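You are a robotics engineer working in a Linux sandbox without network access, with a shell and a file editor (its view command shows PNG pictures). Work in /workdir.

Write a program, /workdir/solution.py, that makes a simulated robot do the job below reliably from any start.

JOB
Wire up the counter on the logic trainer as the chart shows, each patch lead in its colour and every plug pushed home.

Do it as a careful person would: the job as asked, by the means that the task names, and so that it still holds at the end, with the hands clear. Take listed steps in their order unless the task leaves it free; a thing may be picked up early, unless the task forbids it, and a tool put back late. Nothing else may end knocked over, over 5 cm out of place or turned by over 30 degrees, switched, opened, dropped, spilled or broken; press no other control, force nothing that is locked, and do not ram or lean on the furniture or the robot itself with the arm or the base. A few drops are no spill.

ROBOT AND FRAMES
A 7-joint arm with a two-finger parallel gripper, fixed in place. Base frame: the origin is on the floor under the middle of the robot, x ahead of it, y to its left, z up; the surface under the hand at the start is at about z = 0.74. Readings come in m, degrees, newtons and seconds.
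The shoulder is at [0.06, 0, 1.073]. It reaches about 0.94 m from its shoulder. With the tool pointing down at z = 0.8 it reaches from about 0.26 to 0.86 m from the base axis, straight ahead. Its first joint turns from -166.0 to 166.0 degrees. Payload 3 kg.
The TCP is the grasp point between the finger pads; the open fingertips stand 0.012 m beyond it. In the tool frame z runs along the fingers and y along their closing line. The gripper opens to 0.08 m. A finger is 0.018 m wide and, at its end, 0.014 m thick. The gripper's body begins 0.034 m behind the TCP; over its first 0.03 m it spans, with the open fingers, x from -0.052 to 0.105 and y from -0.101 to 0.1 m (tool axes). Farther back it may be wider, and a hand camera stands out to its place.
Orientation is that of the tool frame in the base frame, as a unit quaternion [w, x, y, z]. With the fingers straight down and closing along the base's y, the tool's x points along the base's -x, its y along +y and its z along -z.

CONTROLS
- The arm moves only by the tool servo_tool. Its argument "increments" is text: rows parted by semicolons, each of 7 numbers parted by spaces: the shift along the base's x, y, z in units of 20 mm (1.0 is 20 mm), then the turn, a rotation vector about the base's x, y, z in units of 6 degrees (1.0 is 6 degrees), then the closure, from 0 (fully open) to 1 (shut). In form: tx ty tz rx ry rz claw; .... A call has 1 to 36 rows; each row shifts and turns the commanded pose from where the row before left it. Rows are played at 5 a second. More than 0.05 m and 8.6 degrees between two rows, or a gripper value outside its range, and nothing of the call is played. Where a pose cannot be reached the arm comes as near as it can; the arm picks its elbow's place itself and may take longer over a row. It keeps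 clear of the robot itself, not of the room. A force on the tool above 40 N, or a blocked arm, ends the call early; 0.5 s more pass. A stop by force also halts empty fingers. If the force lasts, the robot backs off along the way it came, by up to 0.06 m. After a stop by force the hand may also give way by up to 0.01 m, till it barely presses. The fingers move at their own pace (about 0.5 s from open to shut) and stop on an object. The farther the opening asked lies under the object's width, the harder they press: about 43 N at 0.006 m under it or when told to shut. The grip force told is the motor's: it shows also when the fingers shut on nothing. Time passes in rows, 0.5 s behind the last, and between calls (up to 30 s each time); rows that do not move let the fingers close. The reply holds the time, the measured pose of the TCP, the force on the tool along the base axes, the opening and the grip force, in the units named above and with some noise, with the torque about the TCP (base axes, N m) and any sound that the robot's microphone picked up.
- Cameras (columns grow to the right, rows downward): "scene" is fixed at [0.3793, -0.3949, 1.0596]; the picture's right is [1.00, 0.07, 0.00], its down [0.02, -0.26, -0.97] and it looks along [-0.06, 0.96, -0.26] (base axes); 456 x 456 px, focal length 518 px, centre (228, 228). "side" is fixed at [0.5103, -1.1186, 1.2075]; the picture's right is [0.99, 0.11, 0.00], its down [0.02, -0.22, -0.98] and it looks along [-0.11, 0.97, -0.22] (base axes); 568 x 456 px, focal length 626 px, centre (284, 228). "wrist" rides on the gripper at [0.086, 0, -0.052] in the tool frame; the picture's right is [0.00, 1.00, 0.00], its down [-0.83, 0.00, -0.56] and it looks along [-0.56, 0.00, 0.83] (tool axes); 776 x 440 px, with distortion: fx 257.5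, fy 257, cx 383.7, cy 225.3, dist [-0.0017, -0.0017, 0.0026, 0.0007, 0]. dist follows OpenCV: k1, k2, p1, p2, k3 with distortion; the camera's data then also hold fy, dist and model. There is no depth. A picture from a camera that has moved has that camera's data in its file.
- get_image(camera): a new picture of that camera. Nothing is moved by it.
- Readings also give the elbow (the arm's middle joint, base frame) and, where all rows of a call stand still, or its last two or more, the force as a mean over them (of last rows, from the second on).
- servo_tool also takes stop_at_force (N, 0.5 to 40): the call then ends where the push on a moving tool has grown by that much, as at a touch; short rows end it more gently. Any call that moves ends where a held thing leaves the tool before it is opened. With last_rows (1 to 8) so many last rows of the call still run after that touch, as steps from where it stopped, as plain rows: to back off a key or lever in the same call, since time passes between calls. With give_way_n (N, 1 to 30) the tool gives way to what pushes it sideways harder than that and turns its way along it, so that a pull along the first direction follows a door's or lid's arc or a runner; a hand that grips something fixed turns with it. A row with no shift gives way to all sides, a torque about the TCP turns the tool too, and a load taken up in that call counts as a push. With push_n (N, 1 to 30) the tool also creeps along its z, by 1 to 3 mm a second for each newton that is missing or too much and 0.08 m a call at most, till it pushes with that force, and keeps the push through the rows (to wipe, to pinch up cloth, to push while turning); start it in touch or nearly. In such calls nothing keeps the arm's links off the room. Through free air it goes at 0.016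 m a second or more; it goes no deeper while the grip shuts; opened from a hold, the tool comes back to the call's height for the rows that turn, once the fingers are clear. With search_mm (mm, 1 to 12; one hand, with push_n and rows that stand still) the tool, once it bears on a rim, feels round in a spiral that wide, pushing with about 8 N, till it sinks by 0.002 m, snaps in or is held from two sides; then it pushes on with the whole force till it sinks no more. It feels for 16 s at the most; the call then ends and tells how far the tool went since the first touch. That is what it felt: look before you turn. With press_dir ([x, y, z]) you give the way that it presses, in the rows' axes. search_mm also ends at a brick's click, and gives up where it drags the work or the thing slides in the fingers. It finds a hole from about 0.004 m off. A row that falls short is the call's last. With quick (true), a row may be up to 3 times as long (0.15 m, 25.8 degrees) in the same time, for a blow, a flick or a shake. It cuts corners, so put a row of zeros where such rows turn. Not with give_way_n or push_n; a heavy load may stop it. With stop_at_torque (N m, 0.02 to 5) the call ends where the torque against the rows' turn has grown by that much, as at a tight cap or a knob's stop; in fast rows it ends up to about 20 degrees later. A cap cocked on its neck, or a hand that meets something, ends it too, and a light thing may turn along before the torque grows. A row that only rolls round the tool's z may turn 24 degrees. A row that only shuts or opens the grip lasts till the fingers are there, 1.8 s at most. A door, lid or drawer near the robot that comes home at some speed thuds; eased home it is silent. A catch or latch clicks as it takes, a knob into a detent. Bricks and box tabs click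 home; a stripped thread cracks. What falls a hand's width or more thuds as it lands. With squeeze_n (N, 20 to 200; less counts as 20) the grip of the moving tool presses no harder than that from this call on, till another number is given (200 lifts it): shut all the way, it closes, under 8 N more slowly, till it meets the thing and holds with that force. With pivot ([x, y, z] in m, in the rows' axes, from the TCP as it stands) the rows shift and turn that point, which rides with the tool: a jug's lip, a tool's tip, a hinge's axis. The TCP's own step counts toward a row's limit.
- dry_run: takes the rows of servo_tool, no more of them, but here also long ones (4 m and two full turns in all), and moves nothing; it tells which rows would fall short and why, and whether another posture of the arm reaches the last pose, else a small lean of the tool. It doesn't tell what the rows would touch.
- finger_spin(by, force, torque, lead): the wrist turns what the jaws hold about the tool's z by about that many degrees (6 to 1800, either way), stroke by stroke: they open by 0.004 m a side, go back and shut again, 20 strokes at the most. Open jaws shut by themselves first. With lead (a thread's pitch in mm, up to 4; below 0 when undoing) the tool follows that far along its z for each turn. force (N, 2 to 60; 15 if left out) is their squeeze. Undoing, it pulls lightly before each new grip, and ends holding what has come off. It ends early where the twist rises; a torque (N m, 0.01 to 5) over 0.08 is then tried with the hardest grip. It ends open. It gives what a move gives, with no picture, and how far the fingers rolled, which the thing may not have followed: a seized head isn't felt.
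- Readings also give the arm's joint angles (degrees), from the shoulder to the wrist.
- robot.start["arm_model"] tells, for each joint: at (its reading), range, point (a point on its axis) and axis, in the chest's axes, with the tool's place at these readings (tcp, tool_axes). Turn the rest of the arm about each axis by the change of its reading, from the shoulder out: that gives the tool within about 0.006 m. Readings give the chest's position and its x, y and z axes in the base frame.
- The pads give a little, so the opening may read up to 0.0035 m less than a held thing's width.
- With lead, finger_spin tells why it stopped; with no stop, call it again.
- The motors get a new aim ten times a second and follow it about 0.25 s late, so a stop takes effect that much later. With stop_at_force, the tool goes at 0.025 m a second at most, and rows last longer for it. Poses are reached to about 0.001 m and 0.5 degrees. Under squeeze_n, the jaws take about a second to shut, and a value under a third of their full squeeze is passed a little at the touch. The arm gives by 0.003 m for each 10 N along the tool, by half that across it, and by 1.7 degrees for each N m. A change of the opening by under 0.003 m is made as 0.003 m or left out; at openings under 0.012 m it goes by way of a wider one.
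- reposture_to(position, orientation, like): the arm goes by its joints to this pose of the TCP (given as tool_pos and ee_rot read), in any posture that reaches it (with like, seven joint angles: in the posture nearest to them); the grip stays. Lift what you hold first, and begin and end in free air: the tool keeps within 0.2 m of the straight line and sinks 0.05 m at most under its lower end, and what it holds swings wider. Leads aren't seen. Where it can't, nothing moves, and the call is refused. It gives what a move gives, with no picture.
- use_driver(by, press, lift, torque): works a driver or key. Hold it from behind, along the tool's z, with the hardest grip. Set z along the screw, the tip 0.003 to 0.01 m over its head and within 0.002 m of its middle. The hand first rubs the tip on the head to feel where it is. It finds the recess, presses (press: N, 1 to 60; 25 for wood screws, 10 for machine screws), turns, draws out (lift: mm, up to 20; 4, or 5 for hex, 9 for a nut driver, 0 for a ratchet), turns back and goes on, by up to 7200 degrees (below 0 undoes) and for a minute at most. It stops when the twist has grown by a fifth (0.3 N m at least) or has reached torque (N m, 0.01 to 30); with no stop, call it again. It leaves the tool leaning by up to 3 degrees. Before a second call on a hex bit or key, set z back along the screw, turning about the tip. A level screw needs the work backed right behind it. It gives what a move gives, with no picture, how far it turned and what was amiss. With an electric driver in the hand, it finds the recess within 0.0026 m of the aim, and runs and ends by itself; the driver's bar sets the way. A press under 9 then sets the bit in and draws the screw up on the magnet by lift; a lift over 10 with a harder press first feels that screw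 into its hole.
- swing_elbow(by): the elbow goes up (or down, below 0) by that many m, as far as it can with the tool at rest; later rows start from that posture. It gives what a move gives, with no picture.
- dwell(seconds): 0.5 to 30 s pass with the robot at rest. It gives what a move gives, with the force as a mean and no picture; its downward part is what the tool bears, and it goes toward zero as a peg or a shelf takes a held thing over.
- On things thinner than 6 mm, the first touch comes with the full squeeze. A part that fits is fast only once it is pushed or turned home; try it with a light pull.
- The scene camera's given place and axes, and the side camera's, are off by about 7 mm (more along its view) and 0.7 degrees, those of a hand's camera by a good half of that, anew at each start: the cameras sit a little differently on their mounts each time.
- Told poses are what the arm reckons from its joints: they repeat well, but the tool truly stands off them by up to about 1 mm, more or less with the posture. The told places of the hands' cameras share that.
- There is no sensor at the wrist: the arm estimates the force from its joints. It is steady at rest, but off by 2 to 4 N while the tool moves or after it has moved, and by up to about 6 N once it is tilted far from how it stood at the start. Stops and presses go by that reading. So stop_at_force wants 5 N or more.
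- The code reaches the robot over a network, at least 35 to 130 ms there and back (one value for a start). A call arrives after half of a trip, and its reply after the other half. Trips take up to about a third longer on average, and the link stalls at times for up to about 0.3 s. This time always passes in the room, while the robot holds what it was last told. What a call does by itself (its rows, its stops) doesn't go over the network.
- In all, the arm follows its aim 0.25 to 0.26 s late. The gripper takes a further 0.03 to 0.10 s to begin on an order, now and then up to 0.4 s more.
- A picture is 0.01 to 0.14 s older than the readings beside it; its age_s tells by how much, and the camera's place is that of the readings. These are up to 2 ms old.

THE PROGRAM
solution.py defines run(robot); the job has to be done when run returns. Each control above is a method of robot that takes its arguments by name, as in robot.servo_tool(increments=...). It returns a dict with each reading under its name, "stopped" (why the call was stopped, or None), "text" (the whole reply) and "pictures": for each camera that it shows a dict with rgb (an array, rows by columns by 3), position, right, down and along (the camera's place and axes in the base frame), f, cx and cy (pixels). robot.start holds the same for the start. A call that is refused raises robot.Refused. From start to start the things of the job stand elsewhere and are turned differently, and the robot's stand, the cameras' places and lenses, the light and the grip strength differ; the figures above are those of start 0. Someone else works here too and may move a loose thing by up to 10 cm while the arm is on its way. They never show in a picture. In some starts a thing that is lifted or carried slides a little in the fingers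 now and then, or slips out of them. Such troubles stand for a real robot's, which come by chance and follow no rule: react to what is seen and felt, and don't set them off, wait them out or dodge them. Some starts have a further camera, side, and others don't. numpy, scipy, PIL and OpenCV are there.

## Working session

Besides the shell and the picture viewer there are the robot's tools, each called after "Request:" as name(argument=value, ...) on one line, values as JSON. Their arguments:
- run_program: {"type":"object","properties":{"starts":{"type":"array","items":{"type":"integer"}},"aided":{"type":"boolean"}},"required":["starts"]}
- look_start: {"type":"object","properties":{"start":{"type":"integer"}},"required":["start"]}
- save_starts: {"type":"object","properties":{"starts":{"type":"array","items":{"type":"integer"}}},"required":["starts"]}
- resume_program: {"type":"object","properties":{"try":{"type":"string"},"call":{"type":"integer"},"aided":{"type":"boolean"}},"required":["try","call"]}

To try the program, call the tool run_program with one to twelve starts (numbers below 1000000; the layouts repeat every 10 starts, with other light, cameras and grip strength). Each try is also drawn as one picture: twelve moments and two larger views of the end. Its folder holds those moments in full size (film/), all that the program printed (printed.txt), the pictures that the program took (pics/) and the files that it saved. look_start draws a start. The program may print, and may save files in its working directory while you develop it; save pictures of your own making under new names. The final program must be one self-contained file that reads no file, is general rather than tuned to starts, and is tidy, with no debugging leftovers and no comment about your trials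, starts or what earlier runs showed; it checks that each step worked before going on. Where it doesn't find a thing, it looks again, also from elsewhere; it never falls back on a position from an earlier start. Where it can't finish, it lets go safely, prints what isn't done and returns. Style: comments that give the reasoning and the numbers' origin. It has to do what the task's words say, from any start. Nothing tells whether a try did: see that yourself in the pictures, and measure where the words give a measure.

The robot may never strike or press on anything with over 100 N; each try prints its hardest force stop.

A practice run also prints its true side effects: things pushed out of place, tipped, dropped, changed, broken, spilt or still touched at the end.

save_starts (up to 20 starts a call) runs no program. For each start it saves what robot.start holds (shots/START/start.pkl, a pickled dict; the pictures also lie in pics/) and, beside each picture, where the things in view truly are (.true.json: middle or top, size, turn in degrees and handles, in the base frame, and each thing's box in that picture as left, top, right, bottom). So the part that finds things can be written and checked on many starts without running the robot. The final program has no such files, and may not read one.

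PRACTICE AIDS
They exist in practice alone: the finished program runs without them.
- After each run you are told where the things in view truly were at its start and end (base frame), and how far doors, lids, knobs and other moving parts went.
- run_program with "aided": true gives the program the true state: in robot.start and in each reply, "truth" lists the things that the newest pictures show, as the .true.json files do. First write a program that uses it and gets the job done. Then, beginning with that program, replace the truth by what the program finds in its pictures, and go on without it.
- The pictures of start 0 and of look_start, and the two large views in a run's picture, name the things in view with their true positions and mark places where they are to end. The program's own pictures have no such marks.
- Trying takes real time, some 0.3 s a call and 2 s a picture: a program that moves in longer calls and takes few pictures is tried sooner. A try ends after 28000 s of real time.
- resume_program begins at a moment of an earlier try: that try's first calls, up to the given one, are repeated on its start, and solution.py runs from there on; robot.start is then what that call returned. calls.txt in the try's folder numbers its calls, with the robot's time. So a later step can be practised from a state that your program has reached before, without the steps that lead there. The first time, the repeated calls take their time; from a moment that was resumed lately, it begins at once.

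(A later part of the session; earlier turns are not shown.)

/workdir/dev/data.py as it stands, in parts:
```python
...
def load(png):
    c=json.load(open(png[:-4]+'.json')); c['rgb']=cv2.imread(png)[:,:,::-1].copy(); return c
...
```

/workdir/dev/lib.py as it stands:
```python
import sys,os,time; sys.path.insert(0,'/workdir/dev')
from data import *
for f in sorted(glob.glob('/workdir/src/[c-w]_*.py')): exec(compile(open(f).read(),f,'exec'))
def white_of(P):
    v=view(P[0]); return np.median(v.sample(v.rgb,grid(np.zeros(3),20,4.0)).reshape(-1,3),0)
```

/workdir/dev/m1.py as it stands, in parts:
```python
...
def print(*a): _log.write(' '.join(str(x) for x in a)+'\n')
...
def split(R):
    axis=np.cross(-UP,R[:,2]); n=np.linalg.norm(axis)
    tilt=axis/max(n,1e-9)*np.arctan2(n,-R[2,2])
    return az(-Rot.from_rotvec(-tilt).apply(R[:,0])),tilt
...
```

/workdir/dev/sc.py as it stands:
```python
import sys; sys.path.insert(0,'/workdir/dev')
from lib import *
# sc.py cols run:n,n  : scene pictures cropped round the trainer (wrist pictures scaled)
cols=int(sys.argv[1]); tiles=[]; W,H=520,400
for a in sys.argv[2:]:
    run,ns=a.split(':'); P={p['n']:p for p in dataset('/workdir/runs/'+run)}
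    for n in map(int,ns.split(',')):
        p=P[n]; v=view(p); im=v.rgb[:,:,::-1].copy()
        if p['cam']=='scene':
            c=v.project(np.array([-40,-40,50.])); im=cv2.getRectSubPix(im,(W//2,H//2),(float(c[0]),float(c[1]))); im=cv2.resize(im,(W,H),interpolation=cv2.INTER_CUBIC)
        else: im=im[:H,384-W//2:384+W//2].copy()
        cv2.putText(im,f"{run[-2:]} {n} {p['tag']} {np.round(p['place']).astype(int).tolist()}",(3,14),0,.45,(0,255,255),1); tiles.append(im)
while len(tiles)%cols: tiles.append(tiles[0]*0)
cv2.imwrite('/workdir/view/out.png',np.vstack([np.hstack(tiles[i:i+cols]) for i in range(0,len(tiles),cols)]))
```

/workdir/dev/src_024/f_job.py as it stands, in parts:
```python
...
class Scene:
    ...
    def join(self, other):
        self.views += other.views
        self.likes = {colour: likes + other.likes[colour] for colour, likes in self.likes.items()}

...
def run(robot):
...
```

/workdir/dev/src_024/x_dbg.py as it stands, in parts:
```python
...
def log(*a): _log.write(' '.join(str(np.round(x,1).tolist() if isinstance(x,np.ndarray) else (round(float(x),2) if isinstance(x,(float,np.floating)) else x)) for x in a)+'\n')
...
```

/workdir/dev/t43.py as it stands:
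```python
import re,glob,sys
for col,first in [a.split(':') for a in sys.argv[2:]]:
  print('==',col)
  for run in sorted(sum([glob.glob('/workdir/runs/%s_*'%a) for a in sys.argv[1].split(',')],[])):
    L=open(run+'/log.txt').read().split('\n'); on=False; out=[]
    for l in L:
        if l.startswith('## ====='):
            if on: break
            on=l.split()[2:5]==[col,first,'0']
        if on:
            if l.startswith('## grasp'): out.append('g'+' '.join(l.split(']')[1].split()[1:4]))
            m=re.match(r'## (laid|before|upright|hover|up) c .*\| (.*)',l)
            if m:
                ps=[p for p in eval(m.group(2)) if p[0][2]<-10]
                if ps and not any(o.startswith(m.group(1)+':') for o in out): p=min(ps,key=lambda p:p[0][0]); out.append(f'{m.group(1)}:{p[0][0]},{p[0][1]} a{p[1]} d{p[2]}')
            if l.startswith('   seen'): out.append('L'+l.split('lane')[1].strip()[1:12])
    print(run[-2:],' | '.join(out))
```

```bash
cd /workdir; cat > dev/g.sh <<'E'
#!/bin/bash
# g.sh run startpattern count [occurrence] : compact log from a pattern on, without joint angles
n=$(grep -n "$2" /workdir/runs/$1/log.txt | sed -n "${4:-1}p" | cut -d: -f1); sed -n "$n,\$p" /workdir/runs/$1/log.txt | grep -v '   track' | head -$3 | sed -e 's/ q \[[^]]*\]//' -e "s/{'stopped': .stopped in row \([0-9]*\)[^,}]*/STOP\1/" -e "s/, 'press_dir': \[0, 0, -1\]//" -e 's/ [0-9]*s / /' -e 's/ serv [0-9.]*//' -e "s/'out of reach, approached as far as the arm can'/REACH/" | cut -c1-150
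E
chmod +x dev/g.sh; dev/g.sh 024_start64 'black aside' 34; echo; grep -n -E 'thud|slipped|left the' runs/024_*/log.txt | cut -c1-60,150-330
```

```text
## ===== black aside 0
  195 repo 394.8 [-235.8, -29.0, 165.1] -90 0 F [-0.1, -1.3, 0.2] w 17.9  
  197 [-125.2, 1.2, 164.7] -90 0 F [-2.4, -3.0, -0.2] w 17.9  
  199 [-181.8, -64.1, 150.1] -90 0 F [1.7, -1.9, 0.4] w 17.9  
   plugs black [(0.85, [-181, -13, -28], -98, -1), (0.81, [-216, -9, -29], -98, -1), (0.43, [-180, -16, -20], -110, 33)]
  201 repo 402.2 [-135.1, -9.3, 111.1] -98 0 F [-0.7, 0.5, 0.1] w 17.9  
  203 [-176.2, 12.8, 56.0] -98 0 F [-1.2, -2.4, -0.6] w 23.8  
   plugs black [(0.85, [-216, -9, -26], -98, 2), (0.81, [-181, -13, -28], -97, 3), (0.52, [-212, -16, -13], -141, 57)]
## grasp [-179.4, -2.7, -19.1] 3.67 -97.0 10.0 24 -10 crowd 0
## table c [26.7, 0.2, 83.4] tilt 90 | [([-216, -9, -27], -97, 0), ([-181, -14, -27], -97, 0)]
  205 [-180.0, -2.6, -5.9] -98 10 F [-0.3, -1.4, 0.5] w 23.8  
  206 [-178.9, -2.6, -19.4] -98 10 F [0.5, -1.3, -1.2] w 23.8 {'stop_at_force': 8} 
  207 [-178.8, -2.5, -19.4] -97 10 F [0.4, -1.7, -0.3] w 10.9 {'squeeze_n': 20} 
  208 [-179.4, -2.5, 69.9] -98 0 F [-1.2, -2.7, -1.8] w 10.9  
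  209 [-179.2, -2.9, 384.9] -98 0 F [-0.6, -0.7, -0.5] w 10.9  
  210 [93.5, -140.2, 384.4] -179 0 F [-3.0, -2.7, -0.6] w 10.9  
## hang c [9.7, -0.3, 10.8] tilt 80 | [([114, -105, 116], 32, 74), ([84, -141, 374], -178, 10)]
  212 [-59.6, -142.1, 149.9] -180 0 F [-1.0, 0.3, -0.2] w 10.9  
## laid c [9.8, 0.0, 11.3] tilt 80 | [([138, -137, -24], 1, 18), ([-69, -142, 139], -180, 10)]
  214 [-117.7, -143.3, 34.0] -179 30 F [-1.1, -2.7, 0.2] w 10.9  
  215 [-118.4, -143.7, -10.5] -179 30 F [-1.1, -2.2, -0.4] w 10.9 {'stop_at_force': 6} 
  216 [-118.4, -143.7, -10.5] -179 30 F [-0.9, -2.3, -0.5] w 25.7  
  217 [-117.8, -144.0, 151.3] -179 30 F [-0.5, -1.1, -2.2] w 25.7 {'stop_at_force': 9} 
## put c [-80.4, 6.4, 158.8] tilt 74 | [([19, -207, -24], 44, 17), ([-127, -137, -26], 110, 7)]
## ===== red Q1 0
  219 repo 444.1 [-312.7, -161.1, 165.7] -90 0 F [-0.5, 0.2, 0.7] w 25.7  {'heard': 'thud'}
  221 [-202.2, -131.2, 164.6] -90 0 F [-0.3, -1.3, -1.2] w 25.7  
  223 [-257.3, -195.1, 150.3] -90 0 F [-1.5, -3.1, -0.9] w 25.7  
   plugs red [(0.98, [-305, -139, -29], -97, -1), (0.98, [-269, -143, -29], -96, -1), (0.36, [-121, -45, 12], -134, -35)]
  225 repo 450.6 [-223.7, -138.2, 111.2] -96 0 F [-2.3, -2.4, -0.5] w 25.7  
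  227 [-266.9, -118.9, 55.8] -96 0 F [-1.5, -3.3, -0.9] w 25.7  
   plugs red [(1.01, [-305, -141, -27], -98, 2), (1.0, [-269, -144, -28], -97, 3), (0.59, [-301, -146, -14], -137, 53)]
## grasp [-268.3, -135.1, -20.5] 1.22 -97.0 0.0 24 -10 crowd 2
## table c [25.1, -0.3, 82.7] tilt 90 | [([-305, -140, -27], -97, 0), ([-269, -144, -27], -97, 0)]

runs/024_start64/log.txt:263:  219 repo 444.1 [-312.7, -161.'thud'}
runs/024_start65/log.txt:712:  653 serv 1357.9 [131.6, -140. of reach, approached as far as the arm can': 'row 5 (row 5: joint 1, 7 at its end (1 is at the shoulder); short by 0.035 m and 0.0 degrees)', 'heard': 'thud, thud, thud, thud'}
runs/024_start66/log.txt:433:  394 serv 846.4 [99.9, -97.8, : 'stopped in row 13: the held thing left the tool; the commanded pose is now the measured one', 'stopped in row 13': 'the held thing left the tool; the commanded pose is now the me
```

```bash
cd /workdir; grep -E '^## (=====|grasp|TROUBLE|put|pinch|hooked|caught|unplug|pulled|trainer|lost|EMPTY|swing)' runs/024_start63/log.txt | cut -c1-130 | head -50
```

```text
## ===== green 4 0
## grasp [-157.6, -134.9, -20.5] 1.62 30.0 0.0 24 -10 crowd 0
## swing 24.62 [24.6, 25.0, 23.2]
## swing 24.52 [24.5, 25.0, 21.7]
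## ===== green Q4 1
## grasp [-68.2, -164.1, -14.6] 0.78 -112.0 0.0 24 -10 crowd 0
## swing 25.0 [25.0, 25.0, 25.0]
## swing 25.0 [25.0, 25.0, 25.0]
## ===== blue 8 0
## grasp [8.7, -169.4, -20.5] 1.77 162.0 0.0 24 -10 crowd 0
## ===== blue Q8 1
## TROUBLE blue no loose plug is found
## TROUBLE blue no loose plug is found
## unplug pull 8 30 [31.8, -53.4, 28.8]
## pulled [0.1, -0.1, 17.5] [-0.2, 0.2, 0.1] pop
## put not seen
## ===== blue 8 2
## grasp [-60.4, -141.7, -20.5] 1.96 156.0 0.0 24 -10 crowd 0
## ===== blue Q8 3
## grasp [-101.5, -120.3, -14.3] 1.41 -137.0 0.0 24 -10 crowd 0
## swing 4.25 [4.3, 0.9, 5.4]
## ===== black aside 0
## grasp [-197.2, 24.5, -20.5] 2.17 -102.0 0.0 24 -10 crowd 0
## put c [-84.4, 7.8, 156.6] tilt 63 | [([70, -125, -26], 43, 0), ([-124, -144, -26], 159, 0)]
## ===== red Q1 0
## grasp [-200.5, -62.5, -19.8] 1.57 -115.0 0.0 24 -10 crowd 0
## ===== red 1 1
## TROUBLE red the plug is not as it seemed
## TROUBLE red the plug lies too near to something
## unplug pull Q1 0 [-14.4, 47.6, 28.2]
## pulled [-0.3, 0.4, 18.2] [-1.0, 1.0, -0.3] pop
## put c [-127.5, -2.2, 125.7] tilt 75 | [([-261, -64, -26], 67, 0), ([-251, -14, -23], 140, 18)]
## ===== red Q1 2
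## grasp [-256.2, -55.4, -20.5] 1.56 -114.0 0.0 24 -10 crowd 2
## ===== red 1 3
## TROUBLE red the plug lies too near to something
## TROUBLE red the plug lies too near to something
## unplug pull Q1 0 [-14.5, 46.2, 27.9]
## pulled [2.0, 1.3, 1.2] [0.2, 2.1, 1.9] 
## put c [-63.5, 4.4, 109.1] tilt 30 | [([-222, 22, 23], -20, 86), ([-263, -4, -26], -68, 0)]
## ===== red Q1 4
## lost 0.28
## lost 0.31
## lost 0.27
## lost 0.26
## lost 0.27
## lost 0.33
## lost 0.38
## lost 0.29
## lost 0.31
```

```bash
cd /workdir; dev/g.sh 024_start63 '## unplug pull Q1' 22 2; echo; dev/g.sh 024_start63 '===== red 1 1' 24 | grep -E 'plugs|##'; dev/g.sh 024_start63 '===== red 1 3' 24 | grep -E 'plugs|##'; for s in 69 71; do dev/g.sh 024_start$s '===== red 1 1' 24 | grep -E 'plugs|##'; done; python3 dev/t43.py 024 red:Q1 yellow:Q2 white:CLK black:CLEAR
```

```text
## unplug pull Q1 0 [-14.5, 46.2, 27.9]
  527 [-14.4, 46.3, 27.8] 0 0 F [-1.3, 0.2, 1.6] w 10.9 {'squeeze_n': 200} 
  528 [-12.4, 47.6, 29.0] -2 1 F [0.2, 2.1, 1.9] w 10.9 {'give_way_n': 3} 
## pulled [2.0, 1.3, 1.2] [0.2, 2.1, 1.9] 
  529 [-10.6, 44.8, 52.9] -2 1 F [0.4, -1.4, -17.5] w 11.7  
  530 [-14.6, 50.4, 239.0] -2 1 F [0.1, -0.1, -20.8] w 12.5 {'stop_at_force': 7} 
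  531 [-16.7, 52.7, 393.5] -2 1 F [-0.5, -0.2, -19.6] w 12.5 {'stop_at_force': 7} 
  532 [-16.9, 52.8, 384.0] -2 1 F [0.1, 0.1, -20.4] w 12.5  
  533 [-309.5, -88.5, 385.3] 50 2 F [0.8, -0.7, -21.2] w 2.2  
## hang c [-1.8, 16.7, 32.1] tilt 41 | [([-297, -101, 354], 39, 49), ([-303, -168, 209], -81, 25)]
  535 [-211.1, 31.0, 150.3] 50 1 F [-1.1, 1.3, -21.1] w 2.1  
## laid c [-15.6, 1.9, 32.5] tilt 39 | [([-220, 18, 118], -28, 52), ([-260, 3, -26], -95, 0)]
  537 [-223.7, 20.6, 57.6] 50 31 F [5.1, -10.6, 24.7] w 2.2  
  538 [-225.1, 21.0, 58.4] 50 31 F [0.8, -5.4, -10.6] w 2.1 {'stop_at_force': 6} STOP2, as far along as the tool got", 'stopped in row 2': "the force 
  539 [-225.5, 20.4, 57.4] 50 31 F [-1.0, 0.6, -3.0] w 26.1  
  540 [-223.7, 22.1, 149.0] 50 31 F [-2.1, 0.0, -1.4] w 26.1 {'stop_at_force': 9} 
## put c [-63.5, 4.4, 109.1] tilt 30 | [([-222, 22, 23], -20, 86), ([-263, -4, -26], -68, 0)]
## ===== red Q1 4
  542 repo 1085.9 [-274.8, 4.7, 165.1] -90 0 F [-0.0, 0.8, -1.5] w 26.1  
## lost 0.28
  544 [-164.0, 35.3, 165.3] -90 0 F [0.5, -0.4, -0.9] w 26.1  
## lost 0.31

## ===== red 1 1
   plugs red [(0.95, [-166, -43, -23], -122, 17), (0.34, [-145, -15, -1], 43, -50)]
   plugs red [(0.94, [-166, -43, -25], -121, 13), (0.36, [-120, -34, 10], -68, -22)]
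## TROUBLE red the plug is not as it seemed
   plugs red [(0.94, [-166, -43, -25], -122, 20), (0.61, [-18, 39, 28], 52, 71), (0.38, [-10, 53, 7], -118, 11)]
## TROUBLE red the plug lies too near to something
## unplug pull Q1 0 [-14.4, 47.6, 28.2]
## pulled [-0.3, 0.4, 18.2] [-1.0, 1.0, -0.3] pop
## ===== red 1 3
   plugs red [(0.89, [-157, 63, -27], -52, -4), (0.6, [-161, 58, -20], -1, 32), (0.39, [-167, 89, -25], -157, 7)]
## TROUBLE red the plug lies too near to something
   plugs red [(0.86, [-157, 63, -27], -51, -5), (0.49, [-158, 58, -18], -17, 41), (0.43, [-23, 36, 20], -133, 55)]
## TROUBLE red the plug lies too near to something
## unplug pull Q1 0 [-14.5, 46.2, 27.9]
## pulled [2.0, 1.3, 1.2] [0.2, 2.1, 1.9] 
## ===== red 1 1
   plugs red [(0.89, [-162, -53, -25], -106, 13), (0.44, [-145, 13, -7], 78, -18), (0.39, [-139, 36, 2], 76, -22)]
## TROUBLE red the plug lies too near to something
   plugs red [(0.92, [-162, -53, -25], -105, 14), (0.44, [-20, 39, 16], -136, 29), (0.36, [-142, 19, -16], -91, 45)]
## TROUBLE red the plug lies too near to something
## unplug pull Q1 0 [-13.2, 45.7, 28.4]
## pulled [-0.6, 0.2, 17.6] [-1.0, -1.0, -1.6] pop
== red
63 g-115.0 0.0 24 | laid:-280,-113 a-16 d17 | L-140.0, 13. | before:-283,-122 a-142 d18 | upright:-279,-141 a-121 d17 | hover:-167,-43 a36 d18 | up:-168,-42 a42 d18
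64 g-97.0 0.0 24 | laid:-332,-118 a-127 d18 | L-140.0, 13. | before:-332,-111 a-107 d17 | upright:-326,-85 a-125 d18 | hover:-204,-28 a-144 d18 | up:-202,-26 a-132 d10
65 
66 g-106.0 0.0 24 | laid:-316,-133 a-121 d18 | L-140.0, 13. | before:-314,-124 a-99 d17 | upright:-311,-95 a-120 d18 | hover:-211,-67 a-147 d18 | up:-209,-67 a-137 d18
67 g-112.0 0.0 24 | laid:-334,-112 a-128 d18 | L-140.0, 13. | before:-331,-108 a-108 d17 | upright:-325,-82 a-127 d18 | hover:-217,-57 a-149 d18 | up:-216,-57 a-140 d18
68 g-87.0 0.0 24 | laid:-302,-125 a-119 d18 | L-140.0, 13. | before:-310,-125 a-127 d18 | upright:-298,-134 a-104 d18 | hover:-193,-65 a-71 d18 | up:-193,-65 a-69 d18
69 laid:-308,-93 a21 d18
70 g-110.0 0.0 24 | laid:-335,-118 a-130 d18 | L-140.0, 13. | before:-331,-159 a-107 d17 | upright:-295,-135 a-115 d18 | hover:-172,-40 a-129 d18 | up:-173,-41 a-121 d18
71 g-119.0 0.0 24 | laid:-242,-175 a-99 d18 | L-140.0, 13. | before:-245,-161 a-76 d17 | upright:-258,-125 a-94 d18 | hover:-163,-52 a-121 d18 | up:-163,-53 a-114 d18
72 g-85.0 0.0 24 | laid:-337,-116 a-129 d18 | L-140.0, 13. | before:-336,-110 a-108 d17 | upright:-329,-81 a-129 d18 | hover:-209,-30 a-149 d18 | up:-207,-30 a-138 d18
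== yellow
63 
64 g-79.0 0.0 24 | laid:-338,-108 a-114 d18 | L-140.0, 13. | before:-286,-107 a-67 d0 | upright:-281,-101 a-92 d0 | hover:-206,-32 a-135 d7 | up:-206,-33 a-125 d8
65 
66 g-93.0 0.0 24 | laid:-335,-141 a-126 d18 | L-140.0, 13. | before:-328,-124 a-108 d17 | upright:-318,-91 a-126 d18 | hover:-199,-40 a-149 d18 | up:-199,-40 a-139 d18
67 g-102.0 0.0 24 | laid:-346,-111 a-137 d18 | L-140.0, 13. | before:-343,-105 a-116 d17 | upright:-332,-82 a-132 d18 | hover:-217,-46 a-156 d18 | up:-217,-46 a-146 d18
68 g-63.0 0.0 24 | laid:-326,-117 a-123 d18 | L-140.0, 13. | before:-321,-112 a-90 d17 | upright:-312,-88 a-115 d18 | hover:-196,-44 a-138 d18 | up:-196,-46 a-125 d18
69 g-71.0 0.0 24 | laid:-345,-105 a-151 d18 | L-140.0, 13. | before:-334,-99 a-111 d17 | upright:-316,-50 a-137 d18 | hover:-194,-7 a-148 d18 | up:-194,-7 a-140 d18
70 g-89.0 0.0 24 | laid:-334,-117 a-129 d18 | L-140.0, 13. | before:-332,-112 a-110 d17 | upright:-323,-87 a-127 d18 | hover:-201,-44 a-150 d18 | up:-201,-45 a-139 d18
71 g-105.0 0.0 24 | laid:-314,-145 a-124 d18 | L-140.0, 13. | before:-312,-136 a-102 d17 | upright:-306,-104 a-119 d18 | hover:-186,-53 a-140 d18 | up:-187,-55 a-130 d18
72 g-92.0 0.0 24 | laid:-316,-79 a-128 d31 | L-140.0, 13. | before:-317,-77 a-125 d18 | upright:-268,-47 a-83 d18 | hover:-178,-14 a-69 d18 | up:-178,-14 a-47 d18
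== white
63 
64 laid:-293,-76 a22 d18
65 
66 g-103.0 0.0 18 | laid:-303,-125 a-119 d18 | L-140.0, 13. | before:-303,-119 a-98 d17 | upright:-302,-97 a-118 d18 | hover:-222,-71 a-136 d18 | up:-223,-76 a-124 d18
67 g-120.0 0.0 24 | laid:-344,-107 a-136 d18 | L-140.0, 13. | before:-341,-103 a-117 d17 | upright:-328,-78 a-134 d18 | hover:-195,-6 a-131 d18 | up:-195,-9 a-119 d18
68 g-80.0 0.0 24 | laid:-331,-121 a-131 d18 | L-140.0, 13. | before:-328,-115 a-108 d17 | upright:-319,-90 a-127 d18 | hover:-215,-33 a-135 d18 | up:-215,-35 a-123 d18
69 g-114.0 0.0 24 | laid:-331,-116 a-129 d18 | L-140.0, 13. | before:-329,-110 a-110 d17 | upright:-320,-87 a-128 d18 | hover:-203,-19 a-133 d18 | up:-203,-22 a-120 d18
70 g-76.0 0.0 24 | laid:-333,-114 a-130 d18 | L-140.0, 13. | before:-332,-109 a-109 d17 | upright:-322,-88 a-128 d18 | hover:-212,-25 a-134 d18 | up:-212,-27 a-123 d18
71 g-113.0 0.0 24 | laid:-315,-140 a-123 d18 | L-140.0, 13. | before:-313,-133 a-103 d17 | upright:-305,-105 a-119 d18 | hover:-202,-36 a-127 d18 | up:-202,-39 a-115 d18
72 laid:-289,-75 a20 d18
== black
63 
64 
65 g-32.0 0.0 24 | g-32.0 0.0 24
66 g144.0 0.0 24 | laid:-331,-122 a-126 d18 | L-140.0, 13. | before:-330,-114 a-106 d17 | upright:-323,-83 a-127 d18 | hover:-255,-50 a-157 d17 | up:-252,-49 a-145 d18
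67 g145.0 0.0 24 | laid:-348,-96 a-134 d18 | L-140.0, 13. | before:-345,-91 a-112 d17 | upright:-335,-64 a-137 d18 | hover:-252,-25 a-161 d18 | up:-252,-27 a-149 d18
68 g163.0 0.0 24 | laid:-338,-91 a-145 d18 | L-140.0, 13. | before:-332,-66 a-114 d17 | upright:-326,-34 a-145 d18 | hover:-241,-6 a-169 d18 | up:-236,-9 a-159 d18
69 g52.0 10.0 24 | laid:-340,-111 a-95 d20 | L-140.0, 13. | before:-357,-104 a-103 d17 | upright:-364,-89 a-118 d18 | hover:-259,-36 a-88 d18 | up:-270,-29 a-180 d18
70 g148.0 0.0 24 | laid:-342,-96 a-137 d18 | L-140.0, 13. | before:-336,-88 a-110 d17 | upright:-318,-52 a-134 d18 | hover:-250,-22 a-176 d18 | up:-251,-29 a-152 d18
71 g-169.0 0.0 24 | laid:-330,-117 a-120 d18 | L-140.0, 13. | before:-325,-102 a-87 d17 | upright:-341,6 a-147 d18 | hover:-247,29 a-179 d18 | up:-247,28 a-173 d18
72 g159.0 10.0 24 | laid:-362,-110 a-130 d18 | L-140.0, 13. | before:-359,-103 a-112 d17 | upright:-343,-72 a-132 d18 | hover:-258,-36 a-156 d18 | up:-255,-35 a-143 d18sed: -e expression #1, char 1: unknown command: ','
```

```bash
cd /workdir/dev; cat > tg.py <<'E'
import pickle,sys,subprocess
# tg.py colour tag,tag run run ... : sheet of the first such scene pictures
col,tags=sys.argv[1],sys.argv[2].split(','); args=[]
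for r in sys.argv[3:]:
    r,_,after=r.partition('@'); P=pickle.load(open(f'/workdir/runs/{r}/pics.pkl','rb')); ns=[]; last=int(after or 0)
    for t in tags:
        last=[p['n'] for p in P if p['tag']==(col,t) and p['n']>last][0]; ns.append(last)
    args.append(r+':'+','.join(map(str,ns)))
print(args); subprocess.run(['python3','/workdir/dev/sc.py',str(len(tags))]+args)
E
sed -i 's/np.array(\[-40,-40,50.\])/np.array(eval(os.environ.get("C","[-40,-40,50.]")))/' sc.py; C='[-200,-40,70.]' python3 tg.py red hang,laid,up 024_start63 024_start70 024_start71 024_start67
```

```text
['024_start63:390,392,418', '024_start70:391,393,419', '024_start71:239,241,267', '024_start67:448,450,476']
```

View /workdir/view/out.png

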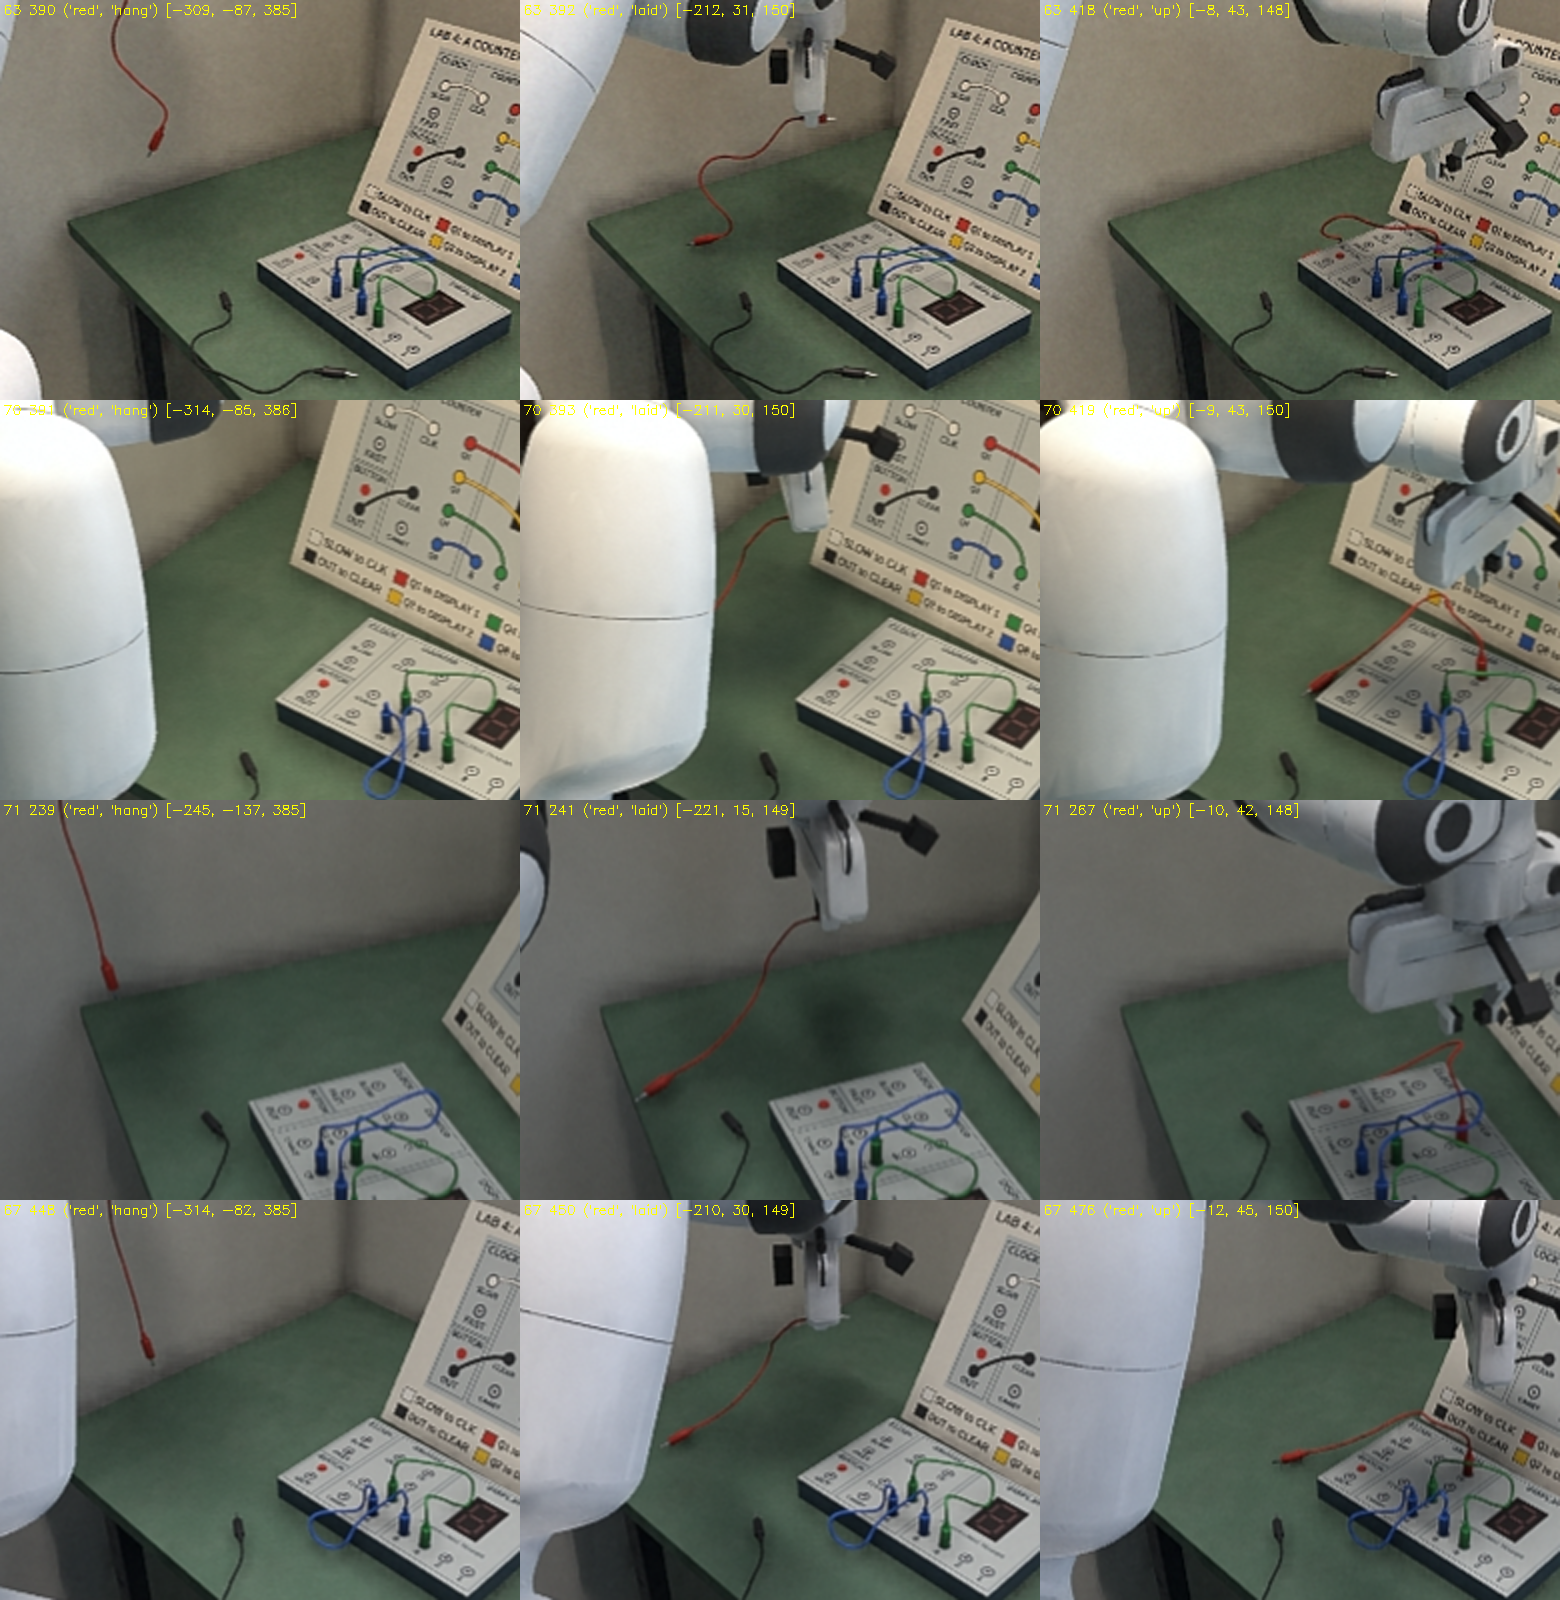

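```bash
cd /workdir/dev; python3 t34.py black_aside | cut -c1-80 | awk '{printf "%s %s; ", $1,$2}'; echo; for r in ../runs/02[014]_*; do echo -n "${r: -2} "; awk '/black aside/{f=1} f&&/## put/{print; exit}' $r/log.txt | sed 's/.*|//'; done; grep -E '^## (=====|grasp|TROUBLE|put|pinch|hooked|caught|unplug|pulled|trainer|lost|EMPTY)|thud' ../runs/024_start65/log.txt | cut -c1-130 | head -64
```

```text
== black_aside; 41 L; 43 L; 46 L; 48 L; 53 L; 56 L; 59 L; 61 L; 62 L; 63 L; 64 L; 66 L; 67 L; 68 L; 69 L; 70 L; 71 L; 72 L; 40 R; 42 R; 44 R; 45 R; 47 R; 54 R; 55 R; 57 R; 60 R; 65 R; 
46  [([115, -103, -28], 42, 0), ([-133, -158, -27], 167, 5)]
47  [([-147, -185, -28], -161, 1), ([84, -185, -28], -41, 0)]
48  [([90, -121, -28], 44, 0), ([-127, -151, -28], 167, 0)]
49 53  [([68, -125, -28], 45, 0), ([-126, -143, -28], 156, 0)]
54  [([-134, -154, -26], -170, 3), ([58, -169, -27], 158, 0)]
55  [([-131, -167, -28], -126, 0), ([50, -177, -25], -14, 18)]
56  [([122, -104, -29], 37, 0), ([-135, -150, -29], 164, 0)]
57  [([-146, -180, -27], -167, 2), ([87, -184, -27], -40, 0)]
58  [([-139, 100, -26], 45, 5), ([-218, 101, -25], 128, -10)]
59  [([71, -144, -28], 55, 0), ([-128, -153, -27], 141, 8)]
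60  [([-143, -175, -28], -178, 0), ([50, -182, -25], -18, 18)]
61  [([109, -107, -25], 61, 18), ([-138, -164, -28], -161, 0)]
62  [([108, -105, -29], 44, 0), ([-130, -140, -29], 160, 1)]
63  [([70, -125, -26], 43, 0), ([-124, -144, -26], 159, 0)]
64  [([19, -207, -24], 44, 17), ([-127, -137, -26], 110, 7)]
65  [([-227, 85, -20], -162, 35), ([-242, 61, -14], 35, 55)]
66  [([74, -143, -28], 54, 0), ([-125, -154, -27], 144, 6)]
67  [([71, -147, -27], 52, 0), ([-133, -153, -27], 145, 0)]
68  [([89, -129, -28], 42, 0), ([-126, -150, -28], 163, 0)]
69  [([72, -150, -28], 52, 0), ([-131, -156, -27], 141, 9)]
70  [([58, -144, -29], 56, 0), ([-123, -153, -29], 149, 0)]
71  [([109, -112, -28], 32, 0), ([-143, -170, -27], -162, -2)]
72  [([105, -101, -28], 40, 0), ([-135, -141, -28], 164, 0)]
## ===== green 4 0
## grasp [-51.0, -149.5, -20.5] 1.72 -28.0 0.0 24 -10 crowd 0
## ===== green Q4 1
## TROUBLE green the plug is not as it seemed
## TROUBLE green the plug is not as it seemed
## unplug pull 4 30 [59.8, -53.8, 28.9]
## pulled [-0.1, -0.4, 17.6] [0.6, 0.1, -0.5] pop
## caught [60.7, -56.3, 112.2] [4.4, -3.7, -1.4]
## caught c [1.1, 0.3, 18.9] tilt 1 | [([21, -265, -42], -123, 39), ([62, -56, 93], 0, 90)]
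## put c [-81.2, 2.9, 158.8] tilt 115 | [([-128, -146, -26], -135, 18), ([-21, -139, -29], -148, 0)]
## ===== green 4 2
## grasp [-122.5, -139.8, -14.8] 2.33 -131.0 0.0 24 -10 crowd 11
## ===== green Q4 3
## TROUBLE green the plug is not as it seemed
## grasp [89.4, -165.1, -18.2] 1.48 45.0 0.0 24 -10 crowd 0
## TROUBLE green Q4 the plug did not meet the wall
## hooked [-115.4, -150.2, 116.2] [2.3, -1.8, -1.2]
## hooked not seen
## put c [-27.8, 4.0, 36.2] tilt 77 | [([3, -109, 10], 0, 88), ([-118, -148, 103], 38, 42)]
## ===== green Q4 4
## trainer slid [-56.3, -56.6, 0.0] -31.5 0.8
## grasp [-18.3, -128.1, -20.5] 5.36 -69.0 0.0 25 -10 crowd 0
## ===== blue 8 0
## grasp [265.0, 9.7, -20.3] 1.09 -125.0 0.0 24 -10 crowd 0
## ===== blue Q8 1
## TROUBLE blue the plug lies too near to something
## TROUBLE blue the plug lies too near to something
## unplug pull 8 30 [30.6, -54.6, 29.3]
## pulled [-0.0, 0.2, 16.9] [0.4, -1.4, -0.3] pop
## put c [-128.7, 16.6, 132.2] tilt 70 | [([-75, -151, -29], -47, 0)]
## ===== blue 8 2
## grasp [-67.8, -158.7, -20.5] 1.95 134.0 0.0 24 -10 crowd 0
## ===== blue Q8 3
## grasp [44.2, -133.7, -20.5] 1.8 129.0 0.0 24 -10 crowd 0
## TROUBLE blue something lies under the fingers
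## TROUBLE blue the plug lies too near to something
## unplug pull 8 30 [30.6, -55.5, 27.5]
## pulled [1.1, -1.8, 2.0] [-1.7, -1.4, -1.9] 
## caught [32.7, -57.0, 136.1] [2.0, -1.9, -0.7]
## caught not seen
## trainer slid [-0.1, -50.3, 0.0] -37.5 0.79
## ===== blue 8 4
## TROUBLE blue no loose plug is found
## trainer slid [0.8, 0.7, 0.0] -0.63 0.76
## TROUBLE blue no loose plug is found
## TROUBLE blue the lead is not found
## ===== blue 8 5
## TROUBLE blue no loose plug is found
## TROUBLE blue no loose plug is found
## TROUBLE blue the lead is not found
## ===== blue 8 6
## TROUBLE blue no loose plug is found
## TROUBLE blue no loose plug is found
  653 serv 1357.9 [131.6, -140.6, 218.3] -90 0 F [1.0, 0.2, -1.0] w 18.0 q [164, 10, -62, 124, 12, 51, 119] 4123s  {'out of reach,
## TROUBLE blue the lead is not found
## ===== black aside 0
## grasp [-199.0, -126.1, -19.1] 3.08 -18.0 10.0 24 -10 crowd 0
## TROUBLE black something lies under the fingers
## grasp [-199.1, -125.9, -19.1] 2.68 -18.0 10.0 24 -10 crowd 0
## TROUBLE black something lies under the fingers
## pinch [-222.1, -117.9, -21.5] -38.98 18 3.73
## TROUBLE black something lies under the fingers
## ===== red Q1 0
## TROUBLE red the plug lies too near to something
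```

```bash
cd /workdir/dev; python3 t34.py black | cut -c1-110;  python3 t43.py 020,021 black:CLEAR | cut -c1-170; cd ..; dev/g.sh 024_start65 '## grasp .89.4' 30
```

```text
== black
60 L 199 ([-233, -28], 178, 0.73) 
40 None None ([-234, -61], 178, 0.84) ['as it seemed']
42 None None ([-251, -34], 150, 0.81) 
43 None None ([-216, -27], -145, 0.74) 
44 None None ([-260, -56], 161, 0.89) ['between the fingers', 'under the fingers']
45 None None ([-174, 46], 151, 0.8) ['under the fingers', 'not go home']
46 None None ([-241, -45], -128, 0.8) 
47 None None ([-262, -64], 168, 0.79) 
48 None None ([-239, -14], -151, 0.84) 
53 None None ([-227, -25], -159, 0.73) 
55 None None ([-217, -37], -129, 0.81) 
57 None None ([-257, -54], 165, 0.85) 
59 None None ([-254, -40], -138, 0.83) 
61 None None ([-222, -8], -151, 0.81) 
64 None None None ['plug is found', 'plug is found']
66 None None ([-252, -49], -135, 0.81) 
67 None None ([-252, -27], -143, 0.82) 
68 None None ([-237, -7], -151, 0.73) 
69 None None ([-270, -30], 160, 0.8) 
70 None None ([-250, -27], -146, 0.75) 
71 None None ([-246, 29], -151, 0.71) 
72 None None ([-256, -35], -139, 0.78) 
41 R 261 ([-229, 8], -155, 0.69) ['near to something', 'near to something']
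54 R 193 ([-233, -37], 163, 0.82) 
56 R 133 ([-212, -4], -163, 0.84) ['meet the wall']
62 R 185 ([-217, -7], 41, 0.4) ['near to something', 'near to something']
65 R 79 None ['under the fingers', 'under the fingers']
== black
46 g167.0 0.0 24 | laid:-303,-112 a-112 d18 | L-140.0, 13. | before:-301,-105 a-85 d17 | upright:-304,-80 a-118 d18 | hover:-242,-48 a-148 d18 | up:-240,-46 a-134 d6
47 g-161.0 0.0 24 | laid:-339,-112 a-132 d18 | L-140.0, 13. | before:-342,-112 a-159 d17 | upright:-336,-104 a-145 d18 | hover:-261,-66 a-161 d17 | up:-262,-65 a-180 d18
48 g169.0 0.0 24 | laid:-336,-102 a-142 d18 | L-140.0, 13. | before:-328,-75 a-114 d17 | upright:-321,-40 a-140 d18 | hover:-243,-13 a-162 d18 | up:-238,-12 a-149 d18
49 
53 g156.0 0.0 24 | laid:-332,-88 a-145 d26 | L-140.0, 13. | before:-326,-86 a-123 d18 | upright:-320,-31 a-150 d18 | hover:-228,-15 a-179 d18 | up:-227,-25 a-165 d18
54 g-176.0 0.0 24 | laid:-309,-96 a-113 d22 | L-140.0, 13. | before:-340,-103 a-118 d17 | upright:-315,-70 a-141 d18 | hover:-223,-41 a-150 d18 | up:-232,-36 a-163 d18
55 g-21.0 0.0 24 | laid:-324,-59 a165 d18 | L-140.0, 13. | before:-319,-80 a-97 d17 | upright:-283,-63 a-120 d17 | hover:-228,-34 a-153 d17 | up:-216,-36 a-144 d18
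56 g165.0 0.0 24 | laid:-326,-135 a-121 d18 | L-140.0, 13. | before:-322,-127 a-100 d17 | upright:-311,-91 a-127 d18
57 g-168.0 0.0 24 | laid:-339,-113 a-133 d18 | L-140.0, 13. | before:-342,-112 a-160 d17 | upright:-343,-100 a-147 d18 | hover:-258,-56 a-171 d18 | up:-258,-56 a167 d2
58 
59 g140.0 0.0 24 | laid:-356,-110 a-137 d18 | L-140.0, 13. | before:-352,-104 a-117 d17 | upright:-337,-75 a-135 d18 | hover:-256,-39 a-159 d18 | up:-253,-39 a-146 d18
60 g-27.0 0.0 24 | laid:-323,-92 a-148 d24 | L-140.0, 13. | before:-329,-85 a-145 d18 | upright:-309,-78 a-141 d18 | hover:-233,-29 a-176 d18 | up:-233,-30 a-173 d18
61 g-170.0 10.0 24 | laid:-342,-93 a-119 d18 | L-140.0, 13. | before:-338,-84 a-101 d17 | upright:-327,-47 a-129 d18 | hover:-224,-9 a-159 d18 | up:-223,-10 a-155 d18
62 laid:-324,-98 a-120 d18
## grasp [89.4, -165.1, -18.2] 1.48 45.0 0.0 24 -10 crowd 0
## table c [23.6, -0.5, 81.7] tilt 100 | [([61, -55, 10], 20, 89), ([95, -159, -27], -149, -10)]
  197 [88.9, -163.8, -5.6] 45 0 F [0.1, 1.2, -1.6] w 23.8  
  198 [88.9, -164.9, -18.1] 45 0 F [0.1, -0.8, -0.3] w 23.8 {'stop_at_force': 8} 
  199 [88.9, -165.1, -18.1] 45 0 F [0.1, -1.1, -0.2] w 10.8 {'squeeze_n': 20} 
  200 [89.5, -165.3, 69.4] 44 0 F [1.2, -1.8, -1.5] w 10.8  
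  201 [100.0, -132.8, 70.6] 90 0 F [0.1, -1.7, 0.8] w 10.8  
   seen 0.56 prior 88.06 beta 68.06 c [12.1, 0.0, 15.7] lane [100.0, -85.0, 0.0]
## before c [7.6, -0.7, 10.4] tilt 90 | [([61, -55, 10], 0, 90), ([100, -126, 60], -90, 0)]
  203 [98.9, -120.6, 11.7] 90 20 F [0.1, -0.7, -0.5] w 10.8  
  204 [100.2, -89.8, 35.1] 90 0 F [0.6, -1.3, -0.9] w 10.8  
  205 [100.2, -89.8, 35.0] 90 0 F [0.7, -1.1, -0.7] w 10.4 {'squeeze_n': 200} 
  206 [99.2, -95.9, 15.8] 90 0 F [0.5, -1.9, -0.4] w 10.4  
  207 [99.7, -81.3, 16.1] 90 0 F [0.3, -1.6, 0.9] w 10.4 {'stop_at_force': 8} STOP28, as far along as the tool got", 'stopped in row 28': "the force o
  208 [99.8, -101.9, 75.2] 90 0 F [-0.5, -0.4, -0.8] w 10.4  
   flat True [-7.0, 1.3, 24.1] side 90
## upright c [8.0, -1.3, 10.2] tilt 92 | [([60, -54, 10], 21, 89), ([99, -94, 65], -92, -2)]
   swing 23.61
  210 [124.6, -101.9, 90.1] 90 0 F [-0.3, -2.0, 0.1] w 10.4  
  212 [79.5, -121.2, 89.9] 90 0 F [1.3, -1.2, 0.4] w 10.4  
## swing 23.61 [23.6, 25.0, 23.6]
## upright c [7.5, -1.1, 10.8] tilt 92 | [([60, -54, 10], 21, 89), ([79, -114, 79], -92, -2)]
  214 [99.4, -96.0, 15.8] 90 0 F [-0.5, -1.2, -0.9] w 10.4  
  215 [99.1, -76.6, 16.0] 90 0 F [-0.6, -3.5, 1.9] w 10.4 {'stop_at_force': 10} 
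  216 [98.9, -96.7, 75.9] 90 0 F [0.3, -0.1, 0.8] w 10.4  
   flat False [-7.0, 1.2, 24.1] side 90
## upright c [7.6, -1.1, 10.6] tilt 91 | [([60, -54, 10], 21, 89), ([99, -89, 65], -91, -1)]
## TROUBLE green Q4 the plug did not meet the wall
  218 [99.0, -96.4, 204.5] -136 0 F [0.6, -2.3, -0.4] w 10.4  
  219 [-118.3, -151.5, 113.4] -152 0 F [5.0, 0.8, -2.6] w 10.4  
```

```bash
cd /workdir/dev; python3 - <<'E'
import pickle
for r,c,a,b in (('024_start65','green',215,240),):
    P=pickle.load(open(f'/workdir/runs/{r}/pics.pkl','rb'))
    print(r,[(p['n'],p['tag'][1],p['cam'][0]) for p in P if a<p['n']<b])
E
cd ..; dev/g.sh 024_start65 'did not meet the wall' 20; cd dev;  C='[-80,-120,70.]' python3 sc.py 2 024_start65:223,227,229,231
```

```text
024_start65 [(217, 'upright', 'w'), (224, 'hooked', 's'), (228, 'put', 's'), (230, 'find', 'w'), (232, 'find', 'w'), (234, 'find', 'w'), (236, 'find', 'w'), (238, 'find', 'w')]
## TROUBLE green Q4 the plug did not meet the wall
  218 [99.0, -96.4, 204.5] -136 0 F [0.6, -2.3, -0.4] w 10.4  
  219 [-118.3, -151.5, 113.4] -152 0 F [5.0, 0.8, -2.6] w 10.4  
  220 [-120.6, -152.2, 35.3] -152 30 F [1.6, -2.5, -1.5] w 10.4  
  221 [-117.4, -149.8, 0.0] -152 30 F [4.2, -0.2, 1.2] w 10.4 {'stop_at_force': 6} STOP12, as far along as the tool got", 'stopped in row 12': "the fo
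  222 [-115.8, -148.9, 0.9] -152 30 F [4.0, -2.1, 1.6] w 25.6  
  223 [-115.4, -150.2, 116.2] -152 30 F [2.3, -1.8, -1.2] w 25.6 {'stop_at_force': 9} STOP25, as far along as the tool got", 'stopped in row 25': "the
## hooked [-115.4, -150.2, 116.2] [2.3, -1.8, -1.2]
## hooked not seen
  225 [-116.1, -150.8, 96.6] -152 30 F [1.4, -2.0, -1.2] w 25.6  
  226 [-123.3, -154.3, 95.6] -152 30 F [2.7, -1.1, -2.7] w 25.6 {'stop_at_force': 7} STOP4, as far along as the tool got", 'stopped in row 4': "the fo
  227 [-121.7, -153.9, 148.5] -152 30 F [7.9, -0.2, -5.9] w 25.6 {'stop_at_force': 9} 
## put c [-27.8, 4.0, 36.2] tilt 77 | [([3, -109, 10], 0, 88), ([-118, -148, 103], 38, 42)]
## ===== green Q4 4
  229 repo 445.8 [-172.7, -166.3, 161.7] -90 0 F [5.9, -0.7, -5.3] w 24.8  
## trainer slid [-56.3, -56.6, 0.0] -31.5 0.8
  231 [-65.9, -138.6, 168.3] -90 0 F [0.9, -1.1, -0.3] w 25.6  
  233 [-118.5, -201.2, 149.8] -90 0 F [1.3, -0.8, -0.8] w 25.6  
   plugs green []
  235 repo 451.3 [-194.6, -124.5, 219.9] -90 0 F [1.3, -0.8, -0.9] w 25.6  Traceback (most recent call last):
  File "/workdir/dev/sc.py", line 8, in <module>
    p=P[n]; v=view(p); im=v.rgb[:,:,::-1].copy()
      ~^^^
KeyError: 223
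```

```bash
cd /workdir/dev; C='[-80,-120,70.]' python3 sc.py 3 024_start65:224,228,230
```

```text
(no output)
```

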